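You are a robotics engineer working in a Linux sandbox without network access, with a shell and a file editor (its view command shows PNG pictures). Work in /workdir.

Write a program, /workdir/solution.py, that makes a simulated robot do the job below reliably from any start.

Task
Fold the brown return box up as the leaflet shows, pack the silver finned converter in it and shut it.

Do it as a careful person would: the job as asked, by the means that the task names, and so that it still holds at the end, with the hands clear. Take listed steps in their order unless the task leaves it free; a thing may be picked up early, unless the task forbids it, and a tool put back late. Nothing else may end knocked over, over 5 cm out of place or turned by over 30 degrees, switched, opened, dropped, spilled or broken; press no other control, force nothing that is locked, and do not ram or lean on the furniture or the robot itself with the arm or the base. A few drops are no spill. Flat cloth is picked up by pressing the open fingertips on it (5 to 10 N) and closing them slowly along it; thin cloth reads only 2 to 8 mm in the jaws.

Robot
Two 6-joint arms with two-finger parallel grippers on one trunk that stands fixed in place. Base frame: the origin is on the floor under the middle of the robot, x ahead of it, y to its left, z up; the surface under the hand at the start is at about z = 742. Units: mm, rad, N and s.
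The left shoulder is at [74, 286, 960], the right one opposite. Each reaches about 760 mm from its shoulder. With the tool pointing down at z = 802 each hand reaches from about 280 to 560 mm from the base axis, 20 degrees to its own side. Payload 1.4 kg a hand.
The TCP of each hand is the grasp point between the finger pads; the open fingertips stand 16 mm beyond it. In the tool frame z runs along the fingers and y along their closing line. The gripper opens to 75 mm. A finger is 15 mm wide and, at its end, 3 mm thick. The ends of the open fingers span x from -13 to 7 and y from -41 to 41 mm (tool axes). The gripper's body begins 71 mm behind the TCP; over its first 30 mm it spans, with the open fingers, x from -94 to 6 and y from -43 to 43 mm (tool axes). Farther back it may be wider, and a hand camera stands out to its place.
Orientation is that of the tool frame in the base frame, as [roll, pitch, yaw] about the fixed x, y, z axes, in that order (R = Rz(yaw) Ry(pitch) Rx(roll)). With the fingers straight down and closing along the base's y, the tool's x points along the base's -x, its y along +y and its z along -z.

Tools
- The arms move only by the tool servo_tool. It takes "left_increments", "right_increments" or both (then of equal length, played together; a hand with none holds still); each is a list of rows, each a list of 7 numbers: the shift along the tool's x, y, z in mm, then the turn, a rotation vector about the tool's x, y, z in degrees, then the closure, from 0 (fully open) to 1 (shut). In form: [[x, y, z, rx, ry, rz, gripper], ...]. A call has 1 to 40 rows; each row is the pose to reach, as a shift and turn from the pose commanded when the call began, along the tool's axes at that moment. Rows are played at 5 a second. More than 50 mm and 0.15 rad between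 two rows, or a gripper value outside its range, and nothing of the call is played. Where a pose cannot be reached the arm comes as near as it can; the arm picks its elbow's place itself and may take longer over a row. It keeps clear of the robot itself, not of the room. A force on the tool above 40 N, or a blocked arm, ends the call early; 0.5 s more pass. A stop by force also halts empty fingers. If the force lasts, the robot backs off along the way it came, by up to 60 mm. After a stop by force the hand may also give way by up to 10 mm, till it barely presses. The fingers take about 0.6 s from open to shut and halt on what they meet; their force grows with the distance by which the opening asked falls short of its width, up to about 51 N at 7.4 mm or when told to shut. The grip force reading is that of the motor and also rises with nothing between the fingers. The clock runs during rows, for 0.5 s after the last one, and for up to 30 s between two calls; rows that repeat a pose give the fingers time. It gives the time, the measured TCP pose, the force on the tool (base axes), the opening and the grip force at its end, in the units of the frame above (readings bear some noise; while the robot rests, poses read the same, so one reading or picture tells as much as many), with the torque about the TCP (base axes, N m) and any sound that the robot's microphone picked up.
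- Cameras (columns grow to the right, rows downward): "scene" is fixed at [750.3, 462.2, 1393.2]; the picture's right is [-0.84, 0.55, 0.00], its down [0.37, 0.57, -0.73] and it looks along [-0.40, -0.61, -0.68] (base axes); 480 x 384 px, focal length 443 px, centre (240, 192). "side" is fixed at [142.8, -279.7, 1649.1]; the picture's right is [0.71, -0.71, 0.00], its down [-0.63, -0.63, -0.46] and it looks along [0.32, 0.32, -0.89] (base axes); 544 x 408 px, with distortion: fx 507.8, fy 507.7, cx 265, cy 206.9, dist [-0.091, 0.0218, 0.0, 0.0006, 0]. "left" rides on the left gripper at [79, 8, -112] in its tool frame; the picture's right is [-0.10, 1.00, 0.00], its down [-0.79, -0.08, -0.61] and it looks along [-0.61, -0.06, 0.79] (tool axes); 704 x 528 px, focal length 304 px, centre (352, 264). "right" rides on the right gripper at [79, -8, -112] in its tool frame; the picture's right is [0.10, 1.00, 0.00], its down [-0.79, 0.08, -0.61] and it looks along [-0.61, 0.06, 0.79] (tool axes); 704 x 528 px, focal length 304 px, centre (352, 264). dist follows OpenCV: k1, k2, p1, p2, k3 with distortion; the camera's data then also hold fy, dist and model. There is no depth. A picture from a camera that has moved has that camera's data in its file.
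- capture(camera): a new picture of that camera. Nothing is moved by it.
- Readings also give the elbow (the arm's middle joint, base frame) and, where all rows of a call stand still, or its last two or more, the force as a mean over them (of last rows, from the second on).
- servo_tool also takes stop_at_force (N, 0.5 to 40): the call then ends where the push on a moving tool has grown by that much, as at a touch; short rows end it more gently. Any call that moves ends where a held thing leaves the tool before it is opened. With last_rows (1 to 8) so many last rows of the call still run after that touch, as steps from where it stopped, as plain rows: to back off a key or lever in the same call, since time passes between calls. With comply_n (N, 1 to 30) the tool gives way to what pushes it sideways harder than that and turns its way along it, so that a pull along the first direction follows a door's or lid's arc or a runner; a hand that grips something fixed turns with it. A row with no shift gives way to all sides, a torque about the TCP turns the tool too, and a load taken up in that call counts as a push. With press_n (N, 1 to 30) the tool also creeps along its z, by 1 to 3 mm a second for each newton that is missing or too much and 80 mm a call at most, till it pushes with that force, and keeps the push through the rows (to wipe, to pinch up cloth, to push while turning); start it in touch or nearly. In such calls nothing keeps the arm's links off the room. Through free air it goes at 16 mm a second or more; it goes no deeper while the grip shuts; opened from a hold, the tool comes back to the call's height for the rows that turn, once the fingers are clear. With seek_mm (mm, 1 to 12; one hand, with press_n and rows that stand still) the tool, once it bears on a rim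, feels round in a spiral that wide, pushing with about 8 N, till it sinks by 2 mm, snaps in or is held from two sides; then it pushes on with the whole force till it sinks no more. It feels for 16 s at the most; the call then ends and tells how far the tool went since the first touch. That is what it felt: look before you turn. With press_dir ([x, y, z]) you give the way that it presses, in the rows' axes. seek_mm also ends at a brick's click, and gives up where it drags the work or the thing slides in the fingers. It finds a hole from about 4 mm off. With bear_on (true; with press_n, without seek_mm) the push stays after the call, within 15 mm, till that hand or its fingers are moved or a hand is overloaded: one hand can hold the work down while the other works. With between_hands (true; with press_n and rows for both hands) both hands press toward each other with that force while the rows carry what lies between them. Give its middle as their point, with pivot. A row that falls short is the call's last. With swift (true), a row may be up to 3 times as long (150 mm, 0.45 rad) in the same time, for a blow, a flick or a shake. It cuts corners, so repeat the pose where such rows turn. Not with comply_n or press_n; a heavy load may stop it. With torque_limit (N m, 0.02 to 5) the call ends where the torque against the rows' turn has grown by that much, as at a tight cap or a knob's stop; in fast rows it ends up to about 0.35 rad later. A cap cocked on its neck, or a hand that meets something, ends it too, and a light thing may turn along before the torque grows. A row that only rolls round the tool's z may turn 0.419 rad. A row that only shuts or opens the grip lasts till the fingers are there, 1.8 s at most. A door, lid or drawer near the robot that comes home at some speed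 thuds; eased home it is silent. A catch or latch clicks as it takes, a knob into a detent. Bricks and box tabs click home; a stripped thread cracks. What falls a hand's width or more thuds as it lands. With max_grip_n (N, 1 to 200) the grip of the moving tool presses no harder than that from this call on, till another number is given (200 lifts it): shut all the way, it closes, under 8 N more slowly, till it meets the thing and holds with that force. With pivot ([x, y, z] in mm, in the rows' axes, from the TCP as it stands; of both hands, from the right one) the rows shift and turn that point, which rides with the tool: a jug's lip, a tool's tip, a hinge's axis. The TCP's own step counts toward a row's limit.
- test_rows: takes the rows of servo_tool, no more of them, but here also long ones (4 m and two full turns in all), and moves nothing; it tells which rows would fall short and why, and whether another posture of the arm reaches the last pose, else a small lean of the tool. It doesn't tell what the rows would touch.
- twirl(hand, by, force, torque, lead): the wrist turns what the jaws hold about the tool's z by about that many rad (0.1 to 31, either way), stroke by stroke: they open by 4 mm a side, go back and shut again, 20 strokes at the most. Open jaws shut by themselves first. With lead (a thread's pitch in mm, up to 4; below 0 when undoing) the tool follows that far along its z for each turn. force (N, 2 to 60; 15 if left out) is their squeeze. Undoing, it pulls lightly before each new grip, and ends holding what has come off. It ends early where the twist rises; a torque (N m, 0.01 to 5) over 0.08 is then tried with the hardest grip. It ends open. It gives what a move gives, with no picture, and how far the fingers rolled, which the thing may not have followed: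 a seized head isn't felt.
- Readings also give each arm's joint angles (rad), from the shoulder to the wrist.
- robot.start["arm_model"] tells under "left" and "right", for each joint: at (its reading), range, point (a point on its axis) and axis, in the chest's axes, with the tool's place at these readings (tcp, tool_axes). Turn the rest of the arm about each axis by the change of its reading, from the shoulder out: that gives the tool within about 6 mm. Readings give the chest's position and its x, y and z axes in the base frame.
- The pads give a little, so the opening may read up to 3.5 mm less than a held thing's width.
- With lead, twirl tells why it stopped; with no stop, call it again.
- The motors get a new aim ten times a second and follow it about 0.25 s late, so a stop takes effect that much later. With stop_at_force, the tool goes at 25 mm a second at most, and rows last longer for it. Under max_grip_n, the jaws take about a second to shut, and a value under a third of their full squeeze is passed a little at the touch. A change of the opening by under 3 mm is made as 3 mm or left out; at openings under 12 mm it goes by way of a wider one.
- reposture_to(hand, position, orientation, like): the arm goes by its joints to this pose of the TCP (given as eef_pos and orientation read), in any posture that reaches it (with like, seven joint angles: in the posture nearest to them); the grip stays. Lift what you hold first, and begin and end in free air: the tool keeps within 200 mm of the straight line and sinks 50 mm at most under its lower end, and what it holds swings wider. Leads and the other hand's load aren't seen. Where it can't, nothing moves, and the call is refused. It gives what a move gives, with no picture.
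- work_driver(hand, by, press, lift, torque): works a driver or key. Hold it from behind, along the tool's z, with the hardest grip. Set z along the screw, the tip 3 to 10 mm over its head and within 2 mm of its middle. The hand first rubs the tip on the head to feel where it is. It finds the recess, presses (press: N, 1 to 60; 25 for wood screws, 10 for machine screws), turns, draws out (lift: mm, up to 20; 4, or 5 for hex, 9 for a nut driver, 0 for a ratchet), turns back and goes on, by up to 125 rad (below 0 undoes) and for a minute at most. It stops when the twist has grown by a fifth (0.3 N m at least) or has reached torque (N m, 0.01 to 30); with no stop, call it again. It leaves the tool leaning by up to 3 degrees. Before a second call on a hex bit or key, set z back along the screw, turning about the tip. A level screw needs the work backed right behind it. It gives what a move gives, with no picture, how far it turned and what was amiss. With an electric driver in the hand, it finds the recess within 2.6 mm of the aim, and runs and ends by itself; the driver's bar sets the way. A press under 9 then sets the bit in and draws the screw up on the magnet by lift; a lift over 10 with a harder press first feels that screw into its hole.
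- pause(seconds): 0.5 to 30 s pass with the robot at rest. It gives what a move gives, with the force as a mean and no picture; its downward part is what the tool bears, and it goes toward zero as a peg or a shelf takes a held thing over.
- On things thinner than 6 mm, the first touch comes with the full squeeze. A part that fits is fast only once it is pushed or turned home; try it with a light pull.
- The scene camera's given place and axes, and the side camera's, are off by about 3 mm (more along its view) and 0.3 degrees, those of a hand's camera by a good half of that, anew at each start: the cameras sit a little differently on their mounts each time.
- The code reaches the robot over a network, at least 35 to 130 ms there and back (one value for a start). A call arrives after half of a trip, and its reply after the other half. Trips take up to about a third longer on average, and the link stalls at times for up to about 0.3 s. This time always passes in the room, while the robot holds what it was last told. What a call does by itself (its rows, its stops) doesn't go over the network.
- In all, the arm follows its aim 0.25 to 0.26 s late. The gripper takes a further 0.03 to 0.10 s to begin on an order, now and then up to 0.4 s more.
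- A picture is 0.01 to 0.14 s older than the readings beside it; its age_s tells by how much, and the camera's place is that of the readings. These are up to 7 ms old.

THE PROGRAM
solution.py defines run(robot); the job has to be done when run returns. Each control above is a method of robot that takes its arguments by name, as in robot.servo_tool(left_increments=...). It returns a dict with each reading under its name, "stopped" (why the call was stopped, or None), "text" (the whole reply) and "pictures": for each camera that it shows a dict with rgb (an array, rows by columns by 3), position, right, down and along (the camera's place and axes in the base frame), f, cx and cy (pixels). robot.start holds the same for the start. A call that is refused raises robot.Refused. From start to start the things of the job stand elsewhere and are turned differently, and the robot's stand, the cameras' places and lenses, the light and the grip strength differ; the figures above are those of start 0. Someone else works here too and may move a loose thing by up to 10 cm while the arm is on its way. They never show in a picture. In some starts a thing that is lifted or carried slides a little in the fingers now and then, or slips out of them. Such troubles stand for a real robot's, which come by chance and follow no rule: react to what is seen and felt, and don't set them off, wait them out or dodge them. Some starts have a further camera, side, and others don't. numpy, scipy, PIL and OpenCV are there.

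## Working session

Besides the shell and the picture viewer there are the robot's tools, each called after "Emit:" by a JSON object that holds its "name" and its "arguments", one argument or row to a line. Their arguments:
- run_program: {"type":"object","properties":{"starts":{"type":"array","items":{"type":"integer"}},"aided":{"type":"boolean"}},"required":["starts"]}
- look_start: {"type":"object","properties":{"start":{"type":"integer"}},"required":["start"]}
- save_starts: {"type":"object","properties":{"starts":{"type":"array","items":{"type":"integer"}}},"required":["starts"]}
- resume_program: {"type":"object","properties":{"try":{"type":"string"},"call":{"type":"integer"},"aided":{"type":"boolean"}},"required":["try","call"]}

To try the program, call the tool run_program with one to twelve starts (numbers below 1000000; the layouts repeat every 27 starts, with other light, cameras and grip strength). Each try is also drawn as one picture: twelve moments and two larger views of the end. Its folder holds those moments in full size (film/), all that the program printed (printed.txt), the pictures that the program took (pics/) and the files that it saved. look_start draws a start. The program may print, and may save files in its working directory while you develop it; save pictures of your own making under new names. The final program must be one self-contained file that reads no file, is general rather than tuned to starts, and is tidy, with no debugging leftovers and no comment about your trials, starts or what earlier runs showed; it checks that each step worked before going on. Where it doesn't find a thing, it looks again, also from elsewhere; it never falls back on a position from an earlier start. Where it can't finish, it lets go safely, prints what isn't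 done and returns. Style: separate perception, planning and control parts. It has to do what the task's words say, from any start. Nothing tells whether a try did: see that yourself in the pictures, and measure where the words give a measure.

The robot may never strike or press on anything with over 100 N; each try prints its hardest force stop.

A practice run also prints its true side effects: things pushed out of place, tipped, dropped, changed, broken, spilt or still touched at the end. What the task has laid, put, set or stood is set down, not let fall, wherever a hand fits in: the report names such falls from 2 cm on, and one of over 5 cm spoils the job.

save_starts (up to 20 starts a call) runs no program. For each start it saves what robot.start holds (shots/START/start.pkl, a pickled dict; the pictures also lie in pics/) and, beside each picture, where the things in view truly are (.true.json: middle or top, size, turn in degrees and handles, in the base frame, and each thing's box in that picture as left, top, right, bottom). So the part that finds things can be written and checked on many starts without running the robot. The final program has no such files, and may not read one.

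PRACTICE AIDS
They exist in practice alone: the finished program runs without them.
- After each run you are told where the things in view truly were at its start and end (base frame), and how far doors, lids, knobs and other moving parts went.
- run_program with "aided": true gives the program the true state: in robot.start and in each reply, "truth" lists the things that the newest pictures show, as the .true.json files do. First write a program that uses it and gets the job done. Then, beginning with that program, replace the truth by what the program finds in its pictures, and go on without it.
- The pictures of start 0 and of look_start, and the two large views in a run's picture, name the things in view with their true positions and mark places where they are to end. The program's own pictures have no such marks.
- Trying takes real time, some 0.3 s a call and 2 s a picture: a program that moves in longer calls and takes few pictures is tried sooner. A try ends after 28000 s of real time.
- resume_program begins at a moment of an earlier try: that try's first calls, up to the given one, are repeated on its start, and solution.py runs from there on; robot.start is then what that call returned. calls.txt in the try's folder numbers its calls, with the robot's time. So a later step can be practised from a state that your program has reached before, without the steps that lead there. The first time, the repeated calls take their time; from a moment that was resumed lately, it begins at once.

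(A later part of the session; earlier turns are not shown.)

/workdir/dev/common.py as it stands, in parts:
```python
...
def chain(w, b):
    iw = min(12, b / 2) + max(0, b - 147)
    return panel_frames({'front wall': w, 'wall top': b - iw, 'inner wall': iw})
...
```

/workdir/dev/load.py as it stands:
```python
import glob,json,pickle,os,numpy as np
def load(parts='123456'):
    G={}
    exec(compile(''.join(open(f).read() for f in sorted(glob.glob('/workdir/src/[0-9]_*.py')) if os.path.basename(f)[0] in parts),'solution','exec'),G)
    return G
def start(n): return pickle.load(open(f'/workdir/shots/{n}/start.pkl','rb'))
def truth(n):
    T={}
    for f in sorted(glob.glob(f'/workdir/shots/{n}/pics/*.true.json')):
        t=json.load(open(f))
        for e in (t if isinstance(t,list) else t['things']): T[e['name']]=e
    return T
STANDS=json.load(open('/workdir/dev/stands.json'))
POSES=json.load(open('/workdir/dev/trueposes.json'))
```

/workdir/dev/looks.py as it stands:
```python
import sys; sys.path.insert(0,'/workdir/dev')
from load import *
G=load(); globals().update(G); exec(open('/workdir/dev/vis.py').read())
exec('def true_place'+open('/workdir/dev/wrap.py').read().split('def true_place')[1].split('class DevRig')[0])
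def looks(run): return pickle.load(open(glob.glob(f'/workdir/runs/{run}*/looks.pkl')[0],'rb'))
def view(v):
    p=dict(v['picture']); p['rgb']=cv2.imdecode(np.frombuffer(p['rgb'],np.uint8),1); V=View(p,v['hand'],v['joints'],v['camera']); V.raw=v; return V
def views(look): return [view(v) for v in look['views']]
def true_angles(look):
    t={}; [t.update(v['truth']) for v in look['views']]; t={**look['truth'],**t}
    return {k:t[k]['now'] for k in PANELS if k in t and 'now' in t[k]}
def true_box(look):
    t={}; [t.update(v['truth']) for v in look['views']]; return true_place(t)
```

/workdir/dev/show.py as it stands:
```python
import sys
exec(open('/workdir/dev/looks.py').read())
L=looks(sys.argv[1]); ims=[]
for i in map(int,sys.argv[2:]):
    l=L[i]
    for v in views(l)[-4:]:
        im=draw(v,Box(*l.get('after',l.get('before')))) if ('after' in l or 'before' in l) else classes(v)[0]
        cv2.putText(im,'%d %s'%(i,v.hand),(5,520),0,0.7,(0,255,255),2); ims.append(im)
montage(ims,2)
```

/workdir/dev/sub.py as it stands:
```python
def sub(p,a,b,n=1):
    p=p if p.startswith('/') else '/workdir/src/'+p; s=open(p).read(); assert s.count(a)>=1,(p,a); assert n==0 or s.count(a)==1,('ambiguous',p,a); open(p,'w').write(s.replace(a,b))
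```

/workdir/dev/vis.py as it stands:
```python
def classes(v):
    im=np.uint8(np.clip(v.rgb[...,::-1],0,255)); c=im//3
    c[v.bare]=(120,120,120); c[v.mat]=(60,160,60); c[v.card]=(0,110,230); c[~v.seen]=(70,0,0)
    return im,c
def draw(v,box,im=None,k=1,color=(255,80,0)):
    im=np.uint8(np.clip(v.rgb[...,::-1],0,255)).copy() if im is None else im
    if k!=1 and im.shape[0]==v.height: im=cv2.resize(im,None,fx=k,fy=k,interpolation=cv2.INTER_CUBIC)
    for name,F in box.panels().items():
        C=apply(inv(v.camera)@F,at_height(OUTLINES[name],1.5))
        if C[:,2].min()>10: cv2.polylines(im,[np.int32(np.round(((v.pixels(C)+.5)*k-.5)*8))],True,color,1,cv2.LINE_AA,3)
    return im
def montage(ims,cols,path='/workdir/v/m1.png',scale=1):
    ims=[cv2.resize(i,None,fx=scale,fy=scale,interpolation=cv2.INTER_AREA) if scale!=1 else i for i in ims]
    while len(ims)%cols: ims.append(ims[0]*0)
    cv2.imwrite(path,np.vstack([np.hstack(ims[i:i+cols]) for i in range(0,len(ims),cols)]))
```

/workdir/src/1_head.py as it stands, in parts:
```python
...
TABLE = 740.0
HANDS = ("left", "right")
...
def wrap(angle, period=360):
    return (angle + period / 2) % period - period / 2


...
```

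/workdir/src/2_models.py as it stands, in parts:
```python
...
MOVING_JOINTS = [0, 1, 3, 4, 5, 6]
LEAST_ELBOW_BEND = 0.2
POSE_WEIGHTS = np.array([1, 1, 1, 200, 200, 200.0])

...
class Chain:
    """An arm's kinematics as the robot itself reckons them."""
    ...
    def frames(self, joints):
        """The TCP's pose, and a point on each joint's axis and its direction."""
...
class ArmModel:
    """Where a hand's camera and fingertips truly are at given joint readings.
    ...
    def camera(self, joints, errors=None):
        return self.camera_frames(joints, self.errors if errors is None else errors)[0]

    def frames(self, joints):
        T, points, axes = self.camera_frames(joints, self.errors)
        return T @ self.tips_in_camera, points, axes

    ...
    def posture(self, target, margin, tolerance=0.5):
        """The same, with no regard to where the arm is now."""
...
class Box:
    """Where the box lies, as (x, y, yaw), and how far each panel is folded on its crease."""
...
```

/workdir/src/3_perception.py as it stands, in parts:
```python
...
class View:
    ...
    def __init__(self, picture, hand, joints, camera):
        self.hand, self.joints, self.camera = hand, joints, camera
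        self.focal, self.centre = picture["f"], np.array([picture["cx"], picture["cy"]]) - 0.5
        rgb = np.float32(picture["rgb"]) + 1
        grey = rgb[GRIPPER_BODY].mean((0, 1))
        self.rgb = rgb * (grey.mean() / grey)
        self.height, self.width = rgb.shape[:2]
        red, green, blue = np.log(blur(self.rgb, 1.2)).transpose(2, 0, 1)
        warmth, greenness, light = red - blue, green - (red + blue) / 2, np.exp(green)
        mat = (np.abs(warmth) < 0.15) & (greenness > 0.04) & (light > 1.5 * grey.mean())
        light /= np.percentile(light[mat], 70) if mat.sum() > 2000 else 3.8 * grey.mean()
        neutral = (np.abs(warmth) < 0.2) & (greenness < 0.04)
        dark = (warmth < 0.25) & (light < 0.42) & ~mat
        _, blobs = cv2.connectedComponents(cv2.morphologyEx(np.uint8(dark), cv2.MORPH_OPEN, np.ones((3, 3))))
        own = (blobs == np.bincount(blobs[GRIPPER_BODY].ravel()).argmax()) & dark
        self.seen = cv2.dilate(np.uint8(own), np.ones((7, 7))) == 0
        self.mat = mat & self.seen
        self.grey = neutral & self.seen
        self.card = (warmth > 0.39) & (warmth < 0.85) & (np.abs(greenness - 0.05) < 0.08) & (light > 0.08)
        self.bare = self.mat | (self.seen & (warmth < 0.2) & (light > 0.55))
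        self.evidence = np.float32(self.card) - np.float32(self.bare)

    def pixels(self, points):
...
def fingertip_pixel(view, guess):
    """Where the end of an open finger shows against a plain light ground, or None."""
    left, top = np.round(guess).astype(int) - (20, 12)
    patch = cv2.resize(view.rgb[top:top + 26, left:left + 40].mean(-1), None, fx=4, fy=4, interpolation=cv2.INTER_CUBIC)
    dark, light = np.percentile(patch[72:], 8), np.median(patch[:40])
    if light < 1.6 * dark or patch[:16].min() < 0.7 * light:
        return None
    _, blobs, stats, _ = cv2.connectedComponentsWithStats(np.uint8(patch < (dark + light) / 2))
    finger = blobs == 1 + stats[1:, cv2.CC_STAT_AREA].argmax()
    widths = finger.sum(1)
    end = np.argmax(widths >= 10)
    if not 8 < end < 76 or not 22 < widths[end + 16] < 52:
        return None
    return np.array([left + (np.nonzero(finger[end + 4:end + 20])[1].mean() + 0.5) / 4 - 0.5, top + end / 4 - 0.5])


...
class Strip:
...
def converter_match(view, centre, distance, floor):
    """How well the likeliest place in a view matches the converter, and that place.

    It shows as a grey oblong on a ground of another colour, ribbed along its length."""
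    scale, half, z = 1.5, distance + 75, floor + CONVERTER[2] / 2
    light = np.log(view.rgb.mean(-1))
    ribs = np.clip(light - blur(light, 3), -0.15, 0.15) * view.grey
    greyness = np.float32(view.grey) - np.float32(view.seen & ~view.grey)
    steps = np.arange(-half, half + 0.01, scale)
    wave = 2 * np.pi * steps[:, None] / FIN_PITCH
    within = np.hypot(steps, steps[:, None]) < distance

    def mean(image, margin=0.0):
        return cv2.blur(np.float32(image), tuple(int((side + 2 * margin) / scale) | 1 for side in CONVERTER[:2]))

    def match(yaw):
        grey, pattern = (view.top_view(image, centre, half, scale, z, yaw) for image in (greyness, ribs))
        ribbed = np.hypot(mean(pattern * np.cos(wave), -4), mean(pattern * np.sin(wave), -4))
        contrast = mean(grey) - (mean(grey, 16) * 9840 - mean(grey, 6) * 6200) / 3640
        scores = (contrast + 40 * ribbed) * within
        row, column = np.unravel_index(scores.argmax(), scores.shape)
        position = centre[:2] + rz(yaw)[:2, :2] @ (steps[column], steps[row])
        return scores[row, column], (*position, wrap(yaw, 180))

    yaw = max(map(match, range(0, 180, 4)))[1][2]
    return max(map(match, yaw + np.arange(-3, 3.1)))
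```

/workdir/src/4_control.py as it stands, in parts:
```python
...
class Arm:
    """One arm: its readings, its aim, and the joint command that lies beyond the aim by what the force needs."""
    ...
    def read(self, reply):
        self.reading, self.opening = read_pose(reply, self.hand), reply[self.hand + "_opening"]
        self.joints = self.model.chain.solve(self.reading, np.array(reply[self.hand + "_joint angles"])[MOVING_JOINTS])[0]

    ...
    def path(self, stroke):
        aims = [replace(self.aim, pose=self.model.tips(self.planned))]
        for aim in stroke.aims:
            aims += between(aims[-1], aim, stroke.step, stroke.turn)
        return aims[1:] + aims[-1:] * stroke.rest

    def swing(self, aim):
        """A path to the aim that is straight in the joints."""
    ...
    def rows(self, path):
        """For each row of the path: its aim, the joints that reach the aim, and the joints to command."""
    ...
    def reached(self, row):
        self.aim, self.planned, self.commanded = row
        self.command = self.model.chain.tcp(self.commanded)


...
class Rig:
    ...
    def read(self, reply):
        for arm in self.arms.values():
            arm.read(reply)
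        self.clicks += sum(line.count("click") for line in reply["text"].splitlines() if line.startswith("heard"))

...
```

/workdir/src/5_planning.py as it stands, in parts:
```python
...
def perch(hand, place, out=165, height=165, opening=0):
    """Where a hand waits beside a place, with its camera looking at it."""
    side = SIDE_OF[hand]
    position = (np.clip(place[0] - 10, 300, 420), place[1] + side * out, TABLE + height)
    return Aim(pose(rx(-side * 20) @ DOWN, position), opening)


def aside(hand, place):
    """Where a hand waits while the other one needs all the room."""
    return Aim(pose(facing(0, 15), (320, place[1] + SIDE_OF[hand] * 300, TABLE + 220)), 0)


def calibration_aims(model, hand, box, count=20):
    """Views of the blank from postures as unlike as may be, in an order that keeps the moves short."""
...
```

View /workdir/v/m1.png

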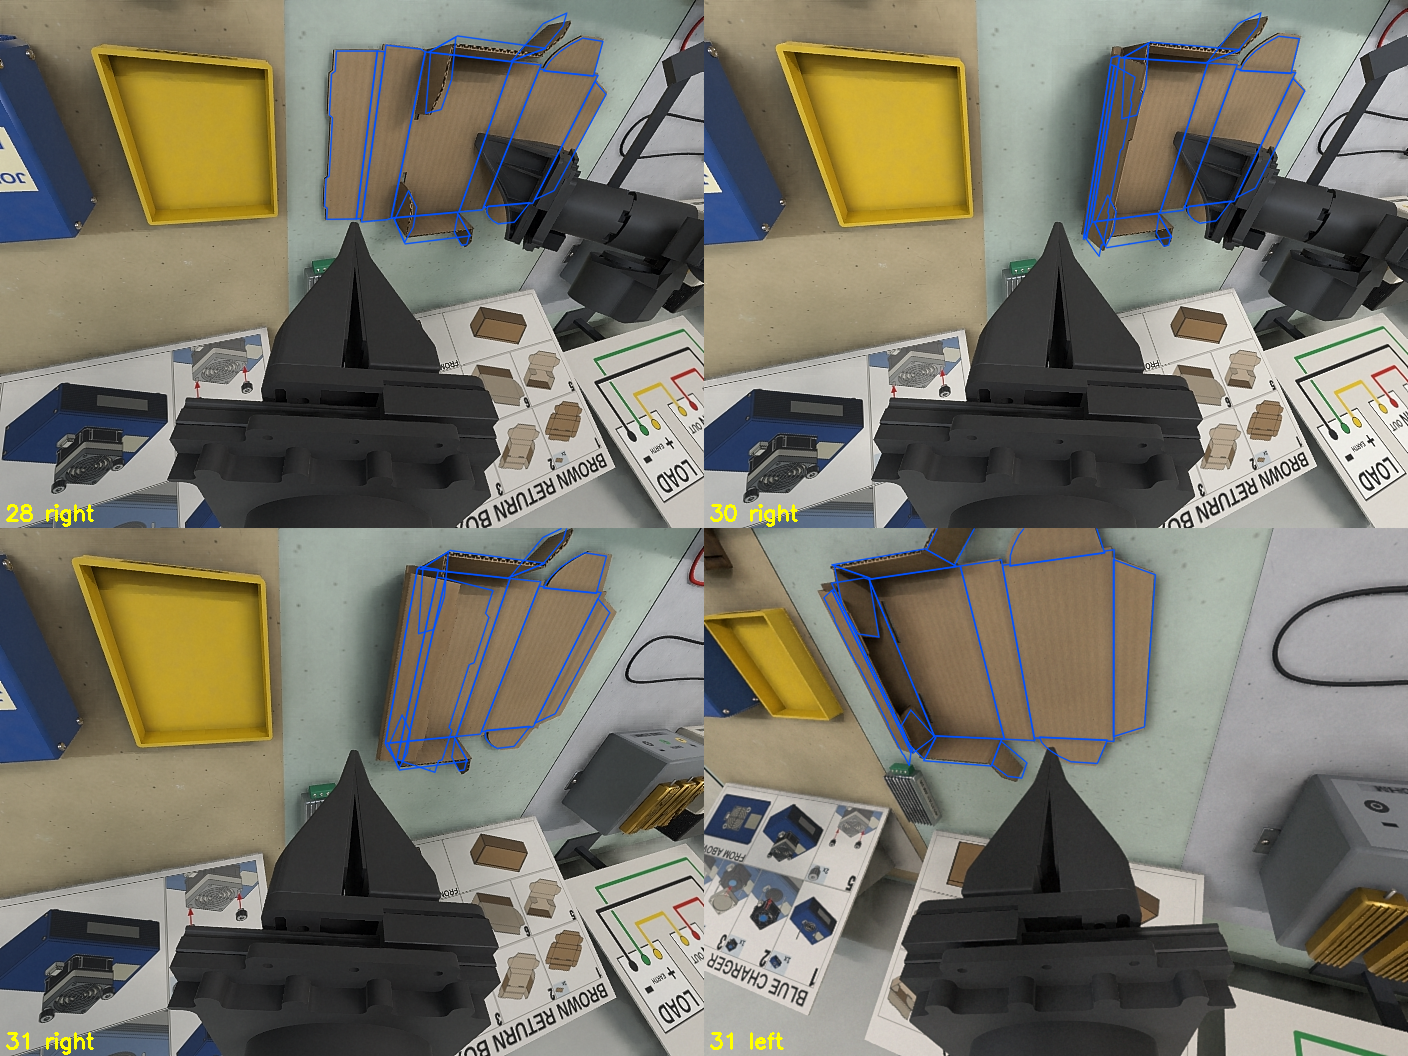

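```bash
cd /workdir; python3 dev/show.py 067_start12 2 3; cat > /tmp/a.py <<'E'
exec(open('/workdir/dev/looks.py').read())
L=looks('067_start6')
for l in L: print(l['kind'],len(l['views']),l['after'][0],[v['hand'][0] for v in l['views']][-4:])
S=start(6); M={h:ArmModel(S,h) for h in HANDS}
p=L[0]['after'][0]
for h in HANDS:
    for a in (perch(h,p),aside(h,p)): print(h,a.point,M[h].posture(a.pose,0.03,45))
E
python3 /tmp/a.py; cat runs/067_start6/trace.txt | head -30 | cut -c1-120
```

```text
calibrate 34 [511. 110. -30.] ['r', 'r', 'r', 'r']
calibrate 0 [511. 110. -30.] []
calibrate 0 [511. 110. -30.] []
calibrate 0 [511. 110. -30.] []
left [420. 275. 905.] [-0.09233797  0.55191026  1.39605722  1.2271951   1.22334315 -0.09826362]
left [320. 410. 960.] [-0.40686357 -0.04450236  1.87263101  1.0721635   1.46823712 -0.39444076]
right [420. -55. 905.] [0.42479208 0.65620775 1.23274784 1.10397367 1.25383919 0.4484921 ]
right [ 320. -190.  960.] [ 0.40702909 -0.04441183  1.87285853  1.072059    1.6733768   0.39447013]
1 l aim (-10 130 200) is (-10 130 202) open 74.9 F[0.2 -1.3 0.6] o[-0.3 -0.2 -0.2] | [495.8, 118.0, -31.1] 
2 r aim (-10 -130 200) is (-12 -132 201) open 74.9 F[-0.5 -1.2 -0.2] o[1.0 -0.2 0.4] | [495.8, 118.0, -31.1] 
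5 l aim (-161 97 165) is (-162 96 164) open 74.9 F[-2.7 -1.8 -1.4] o[-2.0 -0.7 0.1] | [495.7, 117.9, -31.2] 
6 r aim (4 -188 165) is (2 -191 166) open 74.9 F[-2.9 -0.2 -1.3] o[-2.8 -1.0 -1.0] | [495.8, 118.0, -31.1] 
9 r aim (-15 -355 220) is (-16 -354 220) open 0.0 F[1.8 1.1 1.2] o[-3.6 -1.8 0.0] | [495.8, 118.0, -31.1] 
10 l aim (-65 -3 155) is (-66 -2 152) open 74.9 F[1.8 -0.6 -0.2] o[1.5 1.4 1.6] | [495.8, 118.0, -31.1] 
12 l aim (-88 40 160) is (-88 38 159) open 74.9 F[-1.6 -0.4 -0.3] o[1.0 0.9 0.8] | [495.8, 118.0, -31.1] 
14 l aim (-20 35 154) is (-19 37 157) open 74.9 F[-4.5 0.4 -1.0] o[0.7 1.2 1.2] | [495.8, 118.0, -31.1] 
16 l aim (-84 -84 140) is (-84 -83 138) open 74.9 F[-1.6 3.1 -0.6] o[0.7 1.0 0.2] | [495.8, 118.0, -31.1] 
18 l aim (-143 -7 157) is (-143 -8 157) open 74.9 F[-2.2 1.5 -1.4] o[0.8 0.7 1.0] | [495.8, 118.0, -31.1] 
20 l aim (-136 -6 149) is (-135 -7 147) open 74.9 F[0.6 -1.5 1.1] o[1.3 0.4 -0.4] | [495.8, 118.0, -31.1] 
22 l aim (-56 61 166) is (-56 61 167) open 74.9 F[-3.4 -0.4 -0.5] o[0.5 1.6 0.5] | [495.8, 118.0, -31.1] 
24 l aim (-50 -37 127) is (-49 -36 127) open 74.9 F[2.2 0.0 -0.4] o[1.1 0.2 0.6] | [495.8, 118.0, -31.1] 
26 l aim (-118 -44 108) is (-117 -43 108) open 74.9 F[1.8 -0.7 -0.4] o[2.4 0.7 0.1] | [495.8, 118.0, -31.1] 
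28 l aim (-68 -103 170) is (-68 -104 172) open 74.9 F[-2.7 2.0 -0.5] o[1.2 1.4 0.3] | [495.8, 118.0, -31.1] 
30 l aim (-35 -49 100) is (-36 -47 98) open 74.9 F[2.5 -1.0 -1.6] o[0.7 -0.7 0.1] | [495.8, 118.0, -31.1] 
32 l aim (-134 -23 135) is (-132 -23 136) open 74.9 F[1.4 -1.1 0.4] o[1.2 0.8 -0.5] | [495.8, 118.0, -31.1] 
34 l aim (-122 14 124) is (-122 13 126) open 74.9 F[-2.0 1.2 -0.1] o[0.0 1.0 -0.1] | [495.8, 118.0, -31.1] 
36 l aim (-56 38 116) is (-56 39 115) open 74.9 F[0.7 -0.4 -0.5] o[1.1 1.3 0.6] | [495.8, 118.0, -31.1] 
38 l aim (-32 -121 158) is (-32 -120 158) open 74.9 F[-1.0 2.4 -0.4] o[0.5 1.2 0.6] | [495.8, 118.0, -31.1] 
40 l aim (-85 -121 157) is (-86 -119 158) open 74.9 F[-1.1 2.6 -0.4] o[0.8 0.2 -0.2] | [495.8, 118.0, -31.1] 
42 l aim (-37 -63 152) is (-37 -64 150) open 74.9 F[0.6 -0.9 -1.1] o[0.6 0.3 -0.1] | [495.8, 118.0, -31.1] 
44 l aim (-53 -9 112) is (-53 -10 113) open 74.9 F[-3.4 0.4 -0.4] o[0.5 0.5 -0.1] | [495.8, 118.0, -31.1] 
46 l aim (-86 -72 135) is (-86 -72 133) open 74.9 F[-1.0 1.9 1.7] o[-0.6 1.4 0.3] | [495.8, 118.0, -31.1] 
48 l aim (-112 -42 140) is (-112 -43 139) open 74.9 F[-0.7 2.1 -0.2] o[0.8 1.2 0.9] | [495.8, 118.0, -31.1] 
50 l aim (-161 97 165) is (-160 98 165) open 0.0 F[-1.4 -0.4 -0.2] o[0.9 0.8 0.8] | [495.8, 118.0, -31.1] 
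51 l aim (-315 164 220) is (-314 164 220) open 0.0 F[2.5 0.1 1.4] o[0.8 1.1 0.1] | [495.8, 117.7, -31.6] 
52 r aim (17 -112 131) is (19 -115 132) open 74.9 F[-4.4 -3.1 -0.3] o[2.3 0.6 -0.1] | [495.8, 117.9, -31.2] 
54 r aim (-44 -122 145) is (-43 -122 143) open 74.9 F[2.4 1.0 0.1] o[1.7 -0.6 0.9] | [495.8, 118.0, -31.1] 
56 r aim (21 -95 138) is (20 -95 141) open 74.9 F[-2.5 -1.5 0.0] o[1.0 -0.4 -0.5] | [495.8, 117.9, -31.2] 
```

View /workdir/v/m1.png

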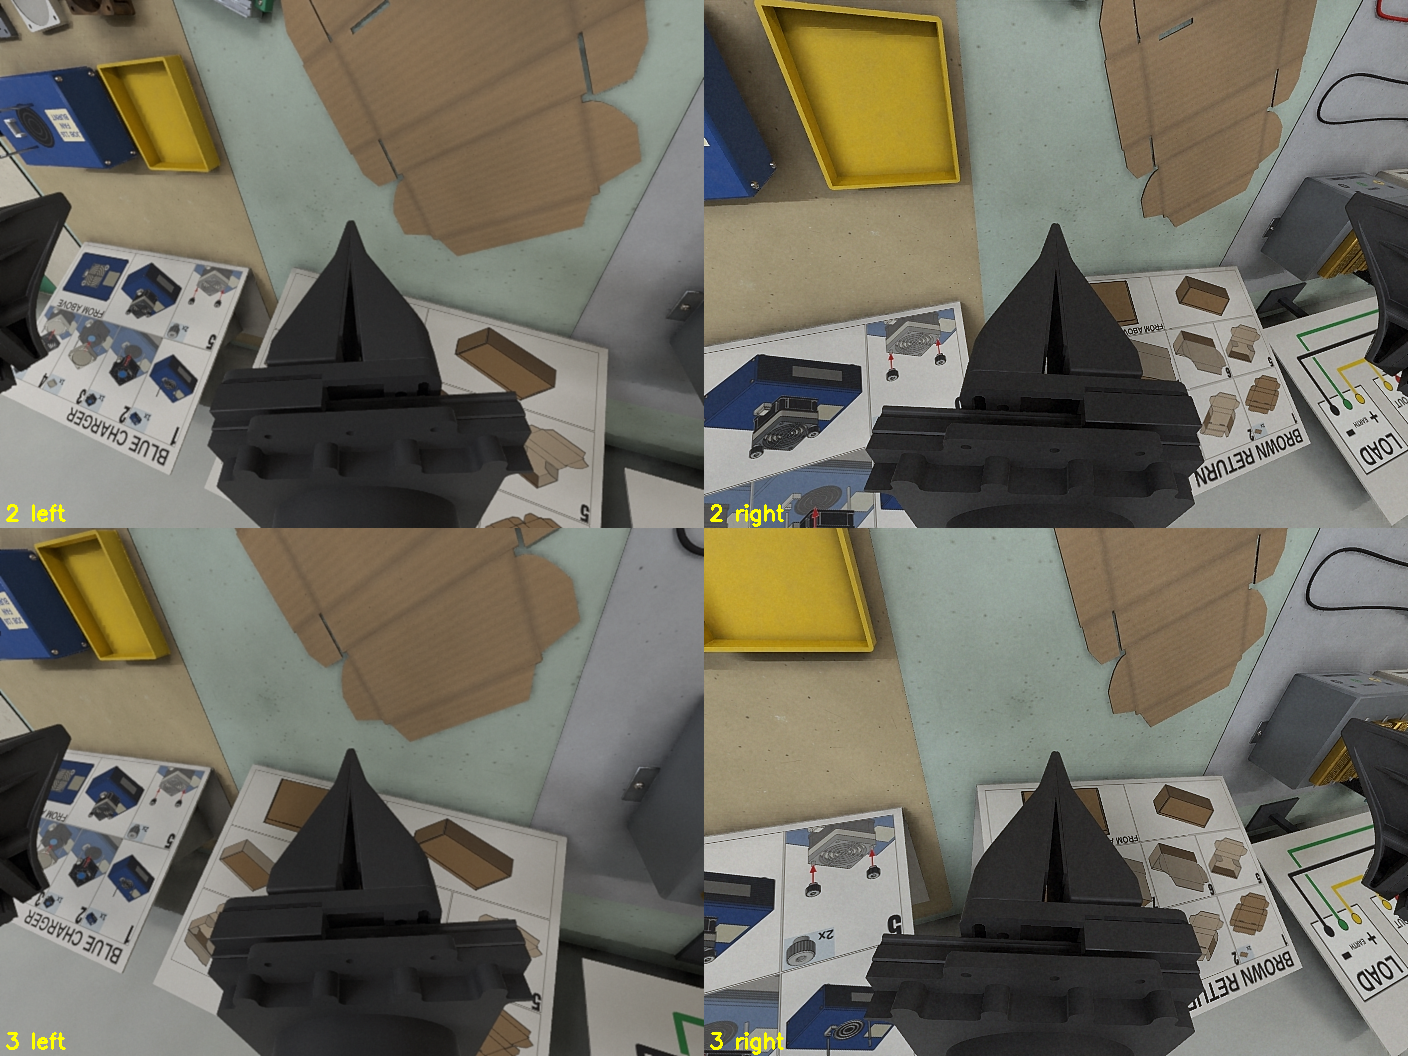

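```bash
cd /workdir; tail -5 runs/067_start6/trace.txt | cut -c1-120; cat > /tmp/a.py <<'E'
exec(open('/workdir/dev/looks.py').read())
L=looks('067_start6'); np.set_printoptions(precision=2,suppress=True)
for v in L[0]['views'][-4:]: print(v['joints'])
S=start(6); arm=Arm(S,'right'); print(arm.model.chain.low,arm.model.chain.high)
b=Box(L[0]['after'][0])
for a in calibration_aims(arm.model,'right',b):
    print(arm.model.posture(a.pose,0.12),arm.model.posture(a.pose,0.03,45))
    try: arm.reached(arm.rows(arm.swing(a))[-1])
    except Trouble as t: print(t)
E
python3 /tmp/a.py; cat dev/fake2.py | head -70
```

```text
62 r aim (-92 -99 155) is (-90 -100 153) open 74.9 F[1.4 1.2 0.6] o[1.2 0.0 -0.2] | [495.8, 118.0, -31.1] 
64 r aim (-34 -85 116) is (-33 -84 119) open 74.9 F[0.7 -0.1 0.7] o[0.8 0.4 1.0] | [495.8, 118.0, -31.1] 
66 r aim (31 -87 159) is (31 -85 161) open 74.9 F[-0.1 0.2 -0.1] o[0.8 -0.3 0.3] | [495.8, 117.9, -31.2] 
68 r aim (-114 -56 154) is (-114 -55 157) open 74.9 F[-1.1 -1.1 0.0] o[2.0 0.8 0.0] | [495.8, 118.0, -31.1] 
70 r aim (-111 -42 104) is (-113 -29 109) open 74.9 F[-1.2 -1.9 0.4] o[2.0 0.2 0.1] | [495.8, 118.0, -31.1] 
[ 0.87  0.49  1.98 -0.26  2.    0.37]
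[0.37 0.98 0.91 0.88 0.78 0.47]
[0.97 1.17 0.27 1.42 1.84 0.48]
[1.12 1.36 0.24 1.29 2.35 0.56]
[-2.58 -1.54  0.2  -1.54  0.03 -2.06] [3.02 2.06 3.05 1.54 3.11 2.06]
[ 0.53  0.78  1.15  1.    1.03 -1.54] [ 0.53  0.78  1.15  1.    1.03 -1.54]
[ 0.7   0.44  1.68  0.5   1.26 -0.92] [ 0.7   0.44  1.68  0.5   1.26 -0.92]
[ 0.6   0.7   1.26  0.67  1.34 -0.41] [ 0.6   0.7   1.26  0.67  1.34 -0.41]
[ 0.91  0.85  0.98  0.78  1.75 -0.05] [ 0.91  0.85  0.98  0.78  1.75 -0.05]
[0.64 1.14 0.37 1.41 1.21 0.22] [0.64 1.14 0.37 1.41 1.21 0.22]
[0.8  0.38 1.8  0.24 1.49 0.26] [0.8  0.38 1.8  0.24 1.49 0.26]
[ 0.87  0.49  1.99 -0.26  2.01  0.37] [ 0.87  0.49  1.99 -0.26  2.01  0.37]
[0.36 0.98 0.92 0.88 0.76 0.47] [0.36 0.98 0.92 0.88 0.76 0.47]
[0.97 1.15 0.32 1.4  1.84 0.48] [0.97 1.19 0.24 1.44 1.84 0.48]
[1.12 0.98 1.02 0.77 2.35 0.49] [1.12 0.98 1.02 0.77 2.35 0.49]
[0.61 0.6  1.55 0.33 1.36 0.54] [0.61 0.6  1.55 0.33 1.36 0.54]
the right hand cannot reach there
[1.02 0.68 1.55 0.2  2.   0.56] [1.02 0.68 1.55 0.2  2.   0.56]
the right hand cannot reach there
[0.74 0.61 1.37 0.85 1.82 0.66] [0.74 0.61 1.37 0.85 1.82 0.66]
the right hand cannot reach there
[0.52 0.33 1.96 0.15 1.11 0.81] [0.52 0.33 1.96 0.15 1.11 0.81]
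the right hand cannot reach there
[1.09 1.06 0.69 0.96 2.37 1.14] [1.09 1.06 0.69 0.96 2.37 1.14]
[0.94 0.41 1.81 0.51 2.14 1.46] [0.94 0.41 1.81 0.51 2.14 1.46]
the right hand cannot reach there
[0.76 0.87 1.03 0.63 1.5  1.52] [0.76 0.87 1.03 0.63 1.5  1.52]
[1.17 0.85 1.05 0.92 2.48 1.63] [1.17 0.85 1.05 0.92 2.48 1.63]
[0.57 0.66 1.39 0.89 1.26 1.72] [0.57 0.66 1.39 0.89 1.26 1.72]
the right hand cannot reach there
[0.95 0.63 1.26 1.06 2.03 1.82] [0.95 0.63 1.26 1.06 2.03 1.82]
the right hand cannot reach there
"""Dry run of the job's motions with perfect arms and no pictures: reach and clearance."""
import sys; sys.path.insert(0,'/workdir/dev')
from load import *
G=load(); globals().update(G)
exec(open('/workdir/dev/clear.py').read().split('def arm_points')[0])
def arm_points(m,q):
    _,P,_=m.chain.frames(q+m.errors[:6]); seg=lambda a,b:[a+(b-a)*t for t in np.linspace(0,1,8)]
    return np.array(seg(P[2],P[3])+seg(P[3],P[4])+seg(P[4],P[5]))
def scenery_gap(P,stand):
    L=P-[*stand,740]
    boxes=[((305,525,0),(420,660,78)),((150,-112,0),(270,-8,26)),((45,-115,0),(115,-45,27)),((140,-323,0),(270,-140,108))]
    return min(((450+.55*L[:,2]-L[:,0])*.87).min(),min(np.linalg.norm(np.maximum(np.maximum(np.array(lo)-L,L-hi),0),axis=1).min() for lo,hi in boxes))
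def box_gap(P,box):
    best=1e9
    for name,F in box.panels().items():
        L=apply(inv(F),P); poly=OUTLINES[name]; lo,hi=np.r_[poly.min(0),0],np.r_[poly.max(0),3]
        best=min(best,np.linalg.norm(np.maximum(np.maximum(lo-L,L-hi),0),axis=1).min())
    return best
class Robot:
    class Refused(Exception): pass
    def __init__(s,n): s.start=start(n)
class FakeRig(Rig):
    hopping=False
    def hop(s,hand,aim):
        s.hopping=True; Rig.hop(s,hand,aim); s.hopping=False
    def play(s,hand,path,grip=None):
        arm=s.arms[hand]; rows=arm.rows(path); s.rows+=len(rows); o=s.arms[OTHER[hand]]; s.calls+=1
        Ho=apply(o.model.tips(o.planned),hand_points(o.aim.opening)); Ao=arm_points(o.model,o.planned); to,ta=cKDTree(Ho),cKDTree(Ao)
        w=dict(hands=1e9,shelf=1e9,table=1e9,joint=1e9,scenery=1e9,box=1e9,conv=1e9)
        for aim,q,c in rows[::-1][::2]:
            L=hand_points(aim.opening); H=apply(arm.model.tips(q),L); A=arm_points(arm.model,q)
            w['table']=min(w['table'],H[L[:,2]<-30,2].min()-740); w['shelf']=min(w['shelf'],np.hypot(np.maximum(H[:,0]-165,0),np.maximum(H[:,2]-855,0)).min())
            w['scenery']=min(w['scenery'],scenery_gap(H,s.stand)); ch=arm.model.chain; w['joint']=min(w['joint'],np.degrees(np.minimum(c-ch.low,ch.high-c).min()))
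            w['hands']=min(w['hands'],to.query(H)[0].min(),to.query(A)[0].min()-40,ta.query(H)[0].min()-40,ta.query(A)[0].min()-70)
            if s.hopping: w['box']=min(w['box'],box_gap(H,s.job.box))
            if 'converter' not in s.goal and s.job.converter is not None and not s.job.packed:
                Lc=np.abs(apply(inv(on_table(s.job.converter)),H)-(0,0,12)); w['conv']=min(w['conv'],norm(np.maximum(Lc-(58,25,12),0),axis=1).min())
        bad={k:round(v) for k,v in w.items() if v<dict(hands=12,shelf=12,table=6,joint=0,scenery=10,box=12,conv=10)[k]}
        short=max(norm(pose_gap(a.pose,arm.model.tips(q))*POSE_WEIGHTS) for a,q,c in rows)
        if short>4: bad['short']=-round(short)
        for k,v in bad.items(): s.bad[k]=min(s.bad.get(k,(1e9,)),(v,hand[0]+('hop' if s.hopping else 'run'),np.round(apply(inv(s.job.box.frame),rows[-1][0].point)).astype(int).tolist()))
        arm.reached(rows[-1]); arm.joints=arm.commanded=arm.planned
        thick=49.6 if 'converter' in s.goal else 6 if 'crease' in s.goal and hand=='left' else 8.7 if s.job.holds.get(hand) is on_front_wall else 0 if hand in s.job.holds else 2
        arm.opening=max(arm.aim.opening,thick); s.clicks=2
        if 'converter' in s.goal and arm.aim.force[2]==-3: s.job.true_converter=np.r_[arm.aim.point[:2],wrap(place_of(arm.aim.pose)[2],180)]
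    def view(s,hand): return None
class FakeJob(Job):
    def look(s): s.views_from(s.box.place,*LOOKOUTS[0])
    def calibrate(s):
        s.views_from(WORK_CENTRE,130,200,WIDE_OPEN); s.box=Box(s.true_box); s.views_from(s.box.place,*LOOKOUTS[0],WIDE_OPEN)
        for hand in HANDS:
            s.rig.hop(OTHER[hand],aside(OTHER[hand],s.box.place)); aims=calibration_aims(s.models[hand],hand,s.box)
            if len(aims)<20: print('   only',len(aims),'views')
            for aim in aims: s.rig.hop(hand,aim)
            s.rig.hop(hand,perch(hand,s.box.place))
        s.views_from(s.box.place,*LOOKOUTS[0],WIDE_OPEN); e,y=s.rig.stand; s.strip=Strip(e,e+450,y,y+435); s.sites=choose_sites(s.strip)
        for h,a in s.arms.items(): a.recalibrate(ERR[h],None)
G['find_converter']=lambda *a: job.true_converter
for n in map(int,sys.argv[1:]):
    rng=np.random.default_rng(n); ERR={h:np.r_[rng.normal(0,2*DEG,6)*float(os.environ.get('E',0)),np.zeros(20)] for h in HANDS}
    job=FakeJob(Robot(n)); rig=job.rig; rig.__class__=FakeRig; rig.job,rig.stand,rig.rows,rig.calls=job,STANDS[str(n%27)],0,0
    p=POSES[n%27]; job.true_box=np.array([p[0],p[1],np.degrees(p[2])]); c=truth(n)['silver finned converter']; job.true_converter=np.array([*c['centre'][:2],wrap(c['yaw'],180)])
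    print('start',n,rig.stand)
    for step in job.steps():
        rig.goal=step.goal; rig.bad={}; ok=job.achieve(step)
        if rig.bad: print('   !!',step.goal[:28],rig.bad)
        if not ok or job.attempt>2: print('  ',step.goal,ok,'attempts',job.attempt,{k:round(job.box.angles[k]) for k in step.panels})
        if not ok: break
```

```bash
cd /workdir; cat > /tmp/a.py <<'E'
import sys; sys.path.insert(0,'/workdir/dev')
from load import *
G=load(); globals().update(G); np.set_printoptions(precision=2,suppress=True)
S=start(6); c=Chain(S,'right'); print(S['arm_model']['right']['range'])
for e in np.arange(0,0.7,0.05):
    T,P,A=c.frames(np.array([0,1,e,1,1.57,0])); J=np.vstack([np.cross(A,T[:3,3]-P).T,A.T]); print('%.2f %.0f %.1f'%(e,np.linalg.det(J)/1e5,norm(P[3]-P[1])))
E
python3 /tmp/a.py
```

```text
[[-2.58309, 3.01942], [-1.53589, 2.05949], [0.0, 0.0], [0.03491, 3.05433], [-1.53589, 1.53589], [0.03491, 3.10669], [-2.05949, 2.05949]]
0.00 77 512.5
0.05 62 513.9
0.10 46 515.0
0.15 30 515.7
0.20 14 516.1
0.25 -3 516.2
0.30 -21 516.0
0.35 -38 515.5
0.40 -55 514.6
0.45 -73 513.4
0.50 -90 511.9
0.55 -107 510.1
0.60 -123 507.9
0.65 -139 505.5
```

```bash
cd /workdir; cat > /tmp/e.py <<'E'
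import sys; sys.path.insert(0,'/workdir/dev')
from sub import sub
sub('2_models.py','LEAST_ELBOW_BEND = 0.2\n','LEAST_ELBOW_BEND = 0.33\n')
sub('5_planning.py','np.clip(place[0] - 10, 300, 420)','np.clip(place[0] - 35, 270, 420)')
sub('3_perception.py','''        self.rgb = rgb * (grey.mean() / grey)
''','''        self.rgb = np.float16(rgb * (grey.mean() / grey))
''')
sub('3_perception.py','''        self.evidence = np.float32(self.card) - np.float32(self.bare)
''','''        self.evidence = np.int8(self.card) - np.int8(self.bare)
''')
sub('3_perception.py','cv2.resize(view.rgb[top:top + 26, left:left + 40].mean(-1),','cv2.resize(np.float32(view.rgb[top:top + 26, left:left + 40]).mean(-1),')
sub('3_perception.py','light = np.log(view.rgb.mean(-1))','light = np.log(np.float32(view.rgb).mean(-1))')
E
python3 /tmp/e.py; cat > /tmp/a.py <<'E'
exec(open('/workdir/dev/looks.py').read()); import time
np.set_printoptions(precision=1,suppress=True)
for run,off in (('064',(4.3,-1.2)),('067_start4',(5.3,-5))):
  for i,l in enumerate(looks(run)):
    if l['kind']!='converter': continue
    t=l['truth']['silver finned converter']; c=np.array(t['centre'][:2])+off
    for v in views(l):
        out=[]
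        for dz in (0,6,12):
            t0=time.time(); s,p=converter_match(v,l['args'][0],l['args'][1],TABLE+dz); out.append('%.2f %s'%(s,np.r_[p[:2]-c,wrap(p[2]-t['yaw'],180)]))
        print(run,i,v.hand[0],np.round(v.camera[:3,3]-t['centre']),' | '.join(out),'%.1fs'%(time.time()-t0))
E
python3 /tmp/a.py
```

```text
064 2 l [-39. 218. 295.] 3.02 [ -6.9 -10.4  -1. ] | 2.41 [-6.7 -5.7 -1. ] | 2.17 [-6.1 -2.2  0. ] 0.6s
064 2 r [ -33. -101.  290.] 2.51 [-8.2  4.8 -1. ] | 2.11 [-6.3 -7.1 -1. ] | 2.31 [-8.  -1.2  0. ] 0.6s
064 3 r [-74. -43. 182.] 3.21 [-6.4 -0.3  0. ] | 2.41 [-7.6 -0.7 -1. ] | 2.33 [-11.1  -0.2   0. ] 0.3s
064 4 l [-90. 218. 296.] 2.78 [ -3.6 -13.8   0. ] | 2.36 [-9.3 -4.3 -1. ] | 2.36 [-5.1 -4.4 -1. ] 0.5s
064 4 r [ -86. -102.  290.] 2.69 [-7.1  2.  -1. ] | 2.21 [-7.5 -2.4 -2. ] | 2.44 [-8.3 -5.4 -1. ] 0.5s
064 6 l [-90. 204. 298.] 2.82 [  3.1 -14.9  -2. ] | 2.38 [  0.3 -11.4  -1. ] | 2.32 [-4.5 -3.5  1. ] 0.5s
064 6 r [ -88. -116.  292.] 2.77 [-6.9  0.4 -1. ] | 2.28 [-1.8 -9.2 -1. ] | 2.40 [-8.1 -4.9 -1. ] 0.5s
064 7 r [-69. -98. 154.] 3.18 [-6.2  4.  -1. ] | 2.40 [-6.  -2.2 -2. ] | 2.45 [-10.5  -4.4  -1. ] 0.3s
064 8 l [-216.  217.  294.] 2.82 [ -1.8 -11.9  -2. ] | 2.36 [ -6.4 -13.3  -2. ] | 2.18 [-11.4  -3.5   0. ] 0.5s
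064 8 r [-212.  -99.  289.] 2.08 [-9.6  2.1  1. ] | 1.83 [-11.    0.6   1. ] | 1.63 [-14.5   2.4   0. ] 0.4s
067_start4 2 r [-168. -119.  291.] 1.80 [ 3.8 -1.8  1. ] | 1.56 [ 3.8 -1.8  1. ] | 1.56 [ 0.1 -4.6 -2. ] 0.5s
067_start4 2 l [-166.  205.  294.] 2.59 [ 5.  -9.5 -1. ] | 2.22 [ 1.2 -5.6 -2. ] | 2.35 [-3.  -2.7 -1. ] 0.4s
067_start4 3 r [-83.  49. 156.] 2.69 [ 5.1 -3.1  0. ] | 2.29 [-0.2 -4.8  1. ] | 2.82 [-0.4 -0.3 -1. ] 0.2s
067_start4 4 r [-205. -109.  294.] 1.53 [ 5.2  0.2 -1. ] | 1.50 [  58.2 -118.3   89. ] | 1.54 [  52.8 -121.9   88. ] 0.6s
067_start4 4 l [-204.  217.  297.] 2.88 [  7.7 -14.6  -2. ] | 2.36 [ 3.7 -8.8 -1. ] | 2.31 [-0.8 -2.8 -1. ] 0.4s
```

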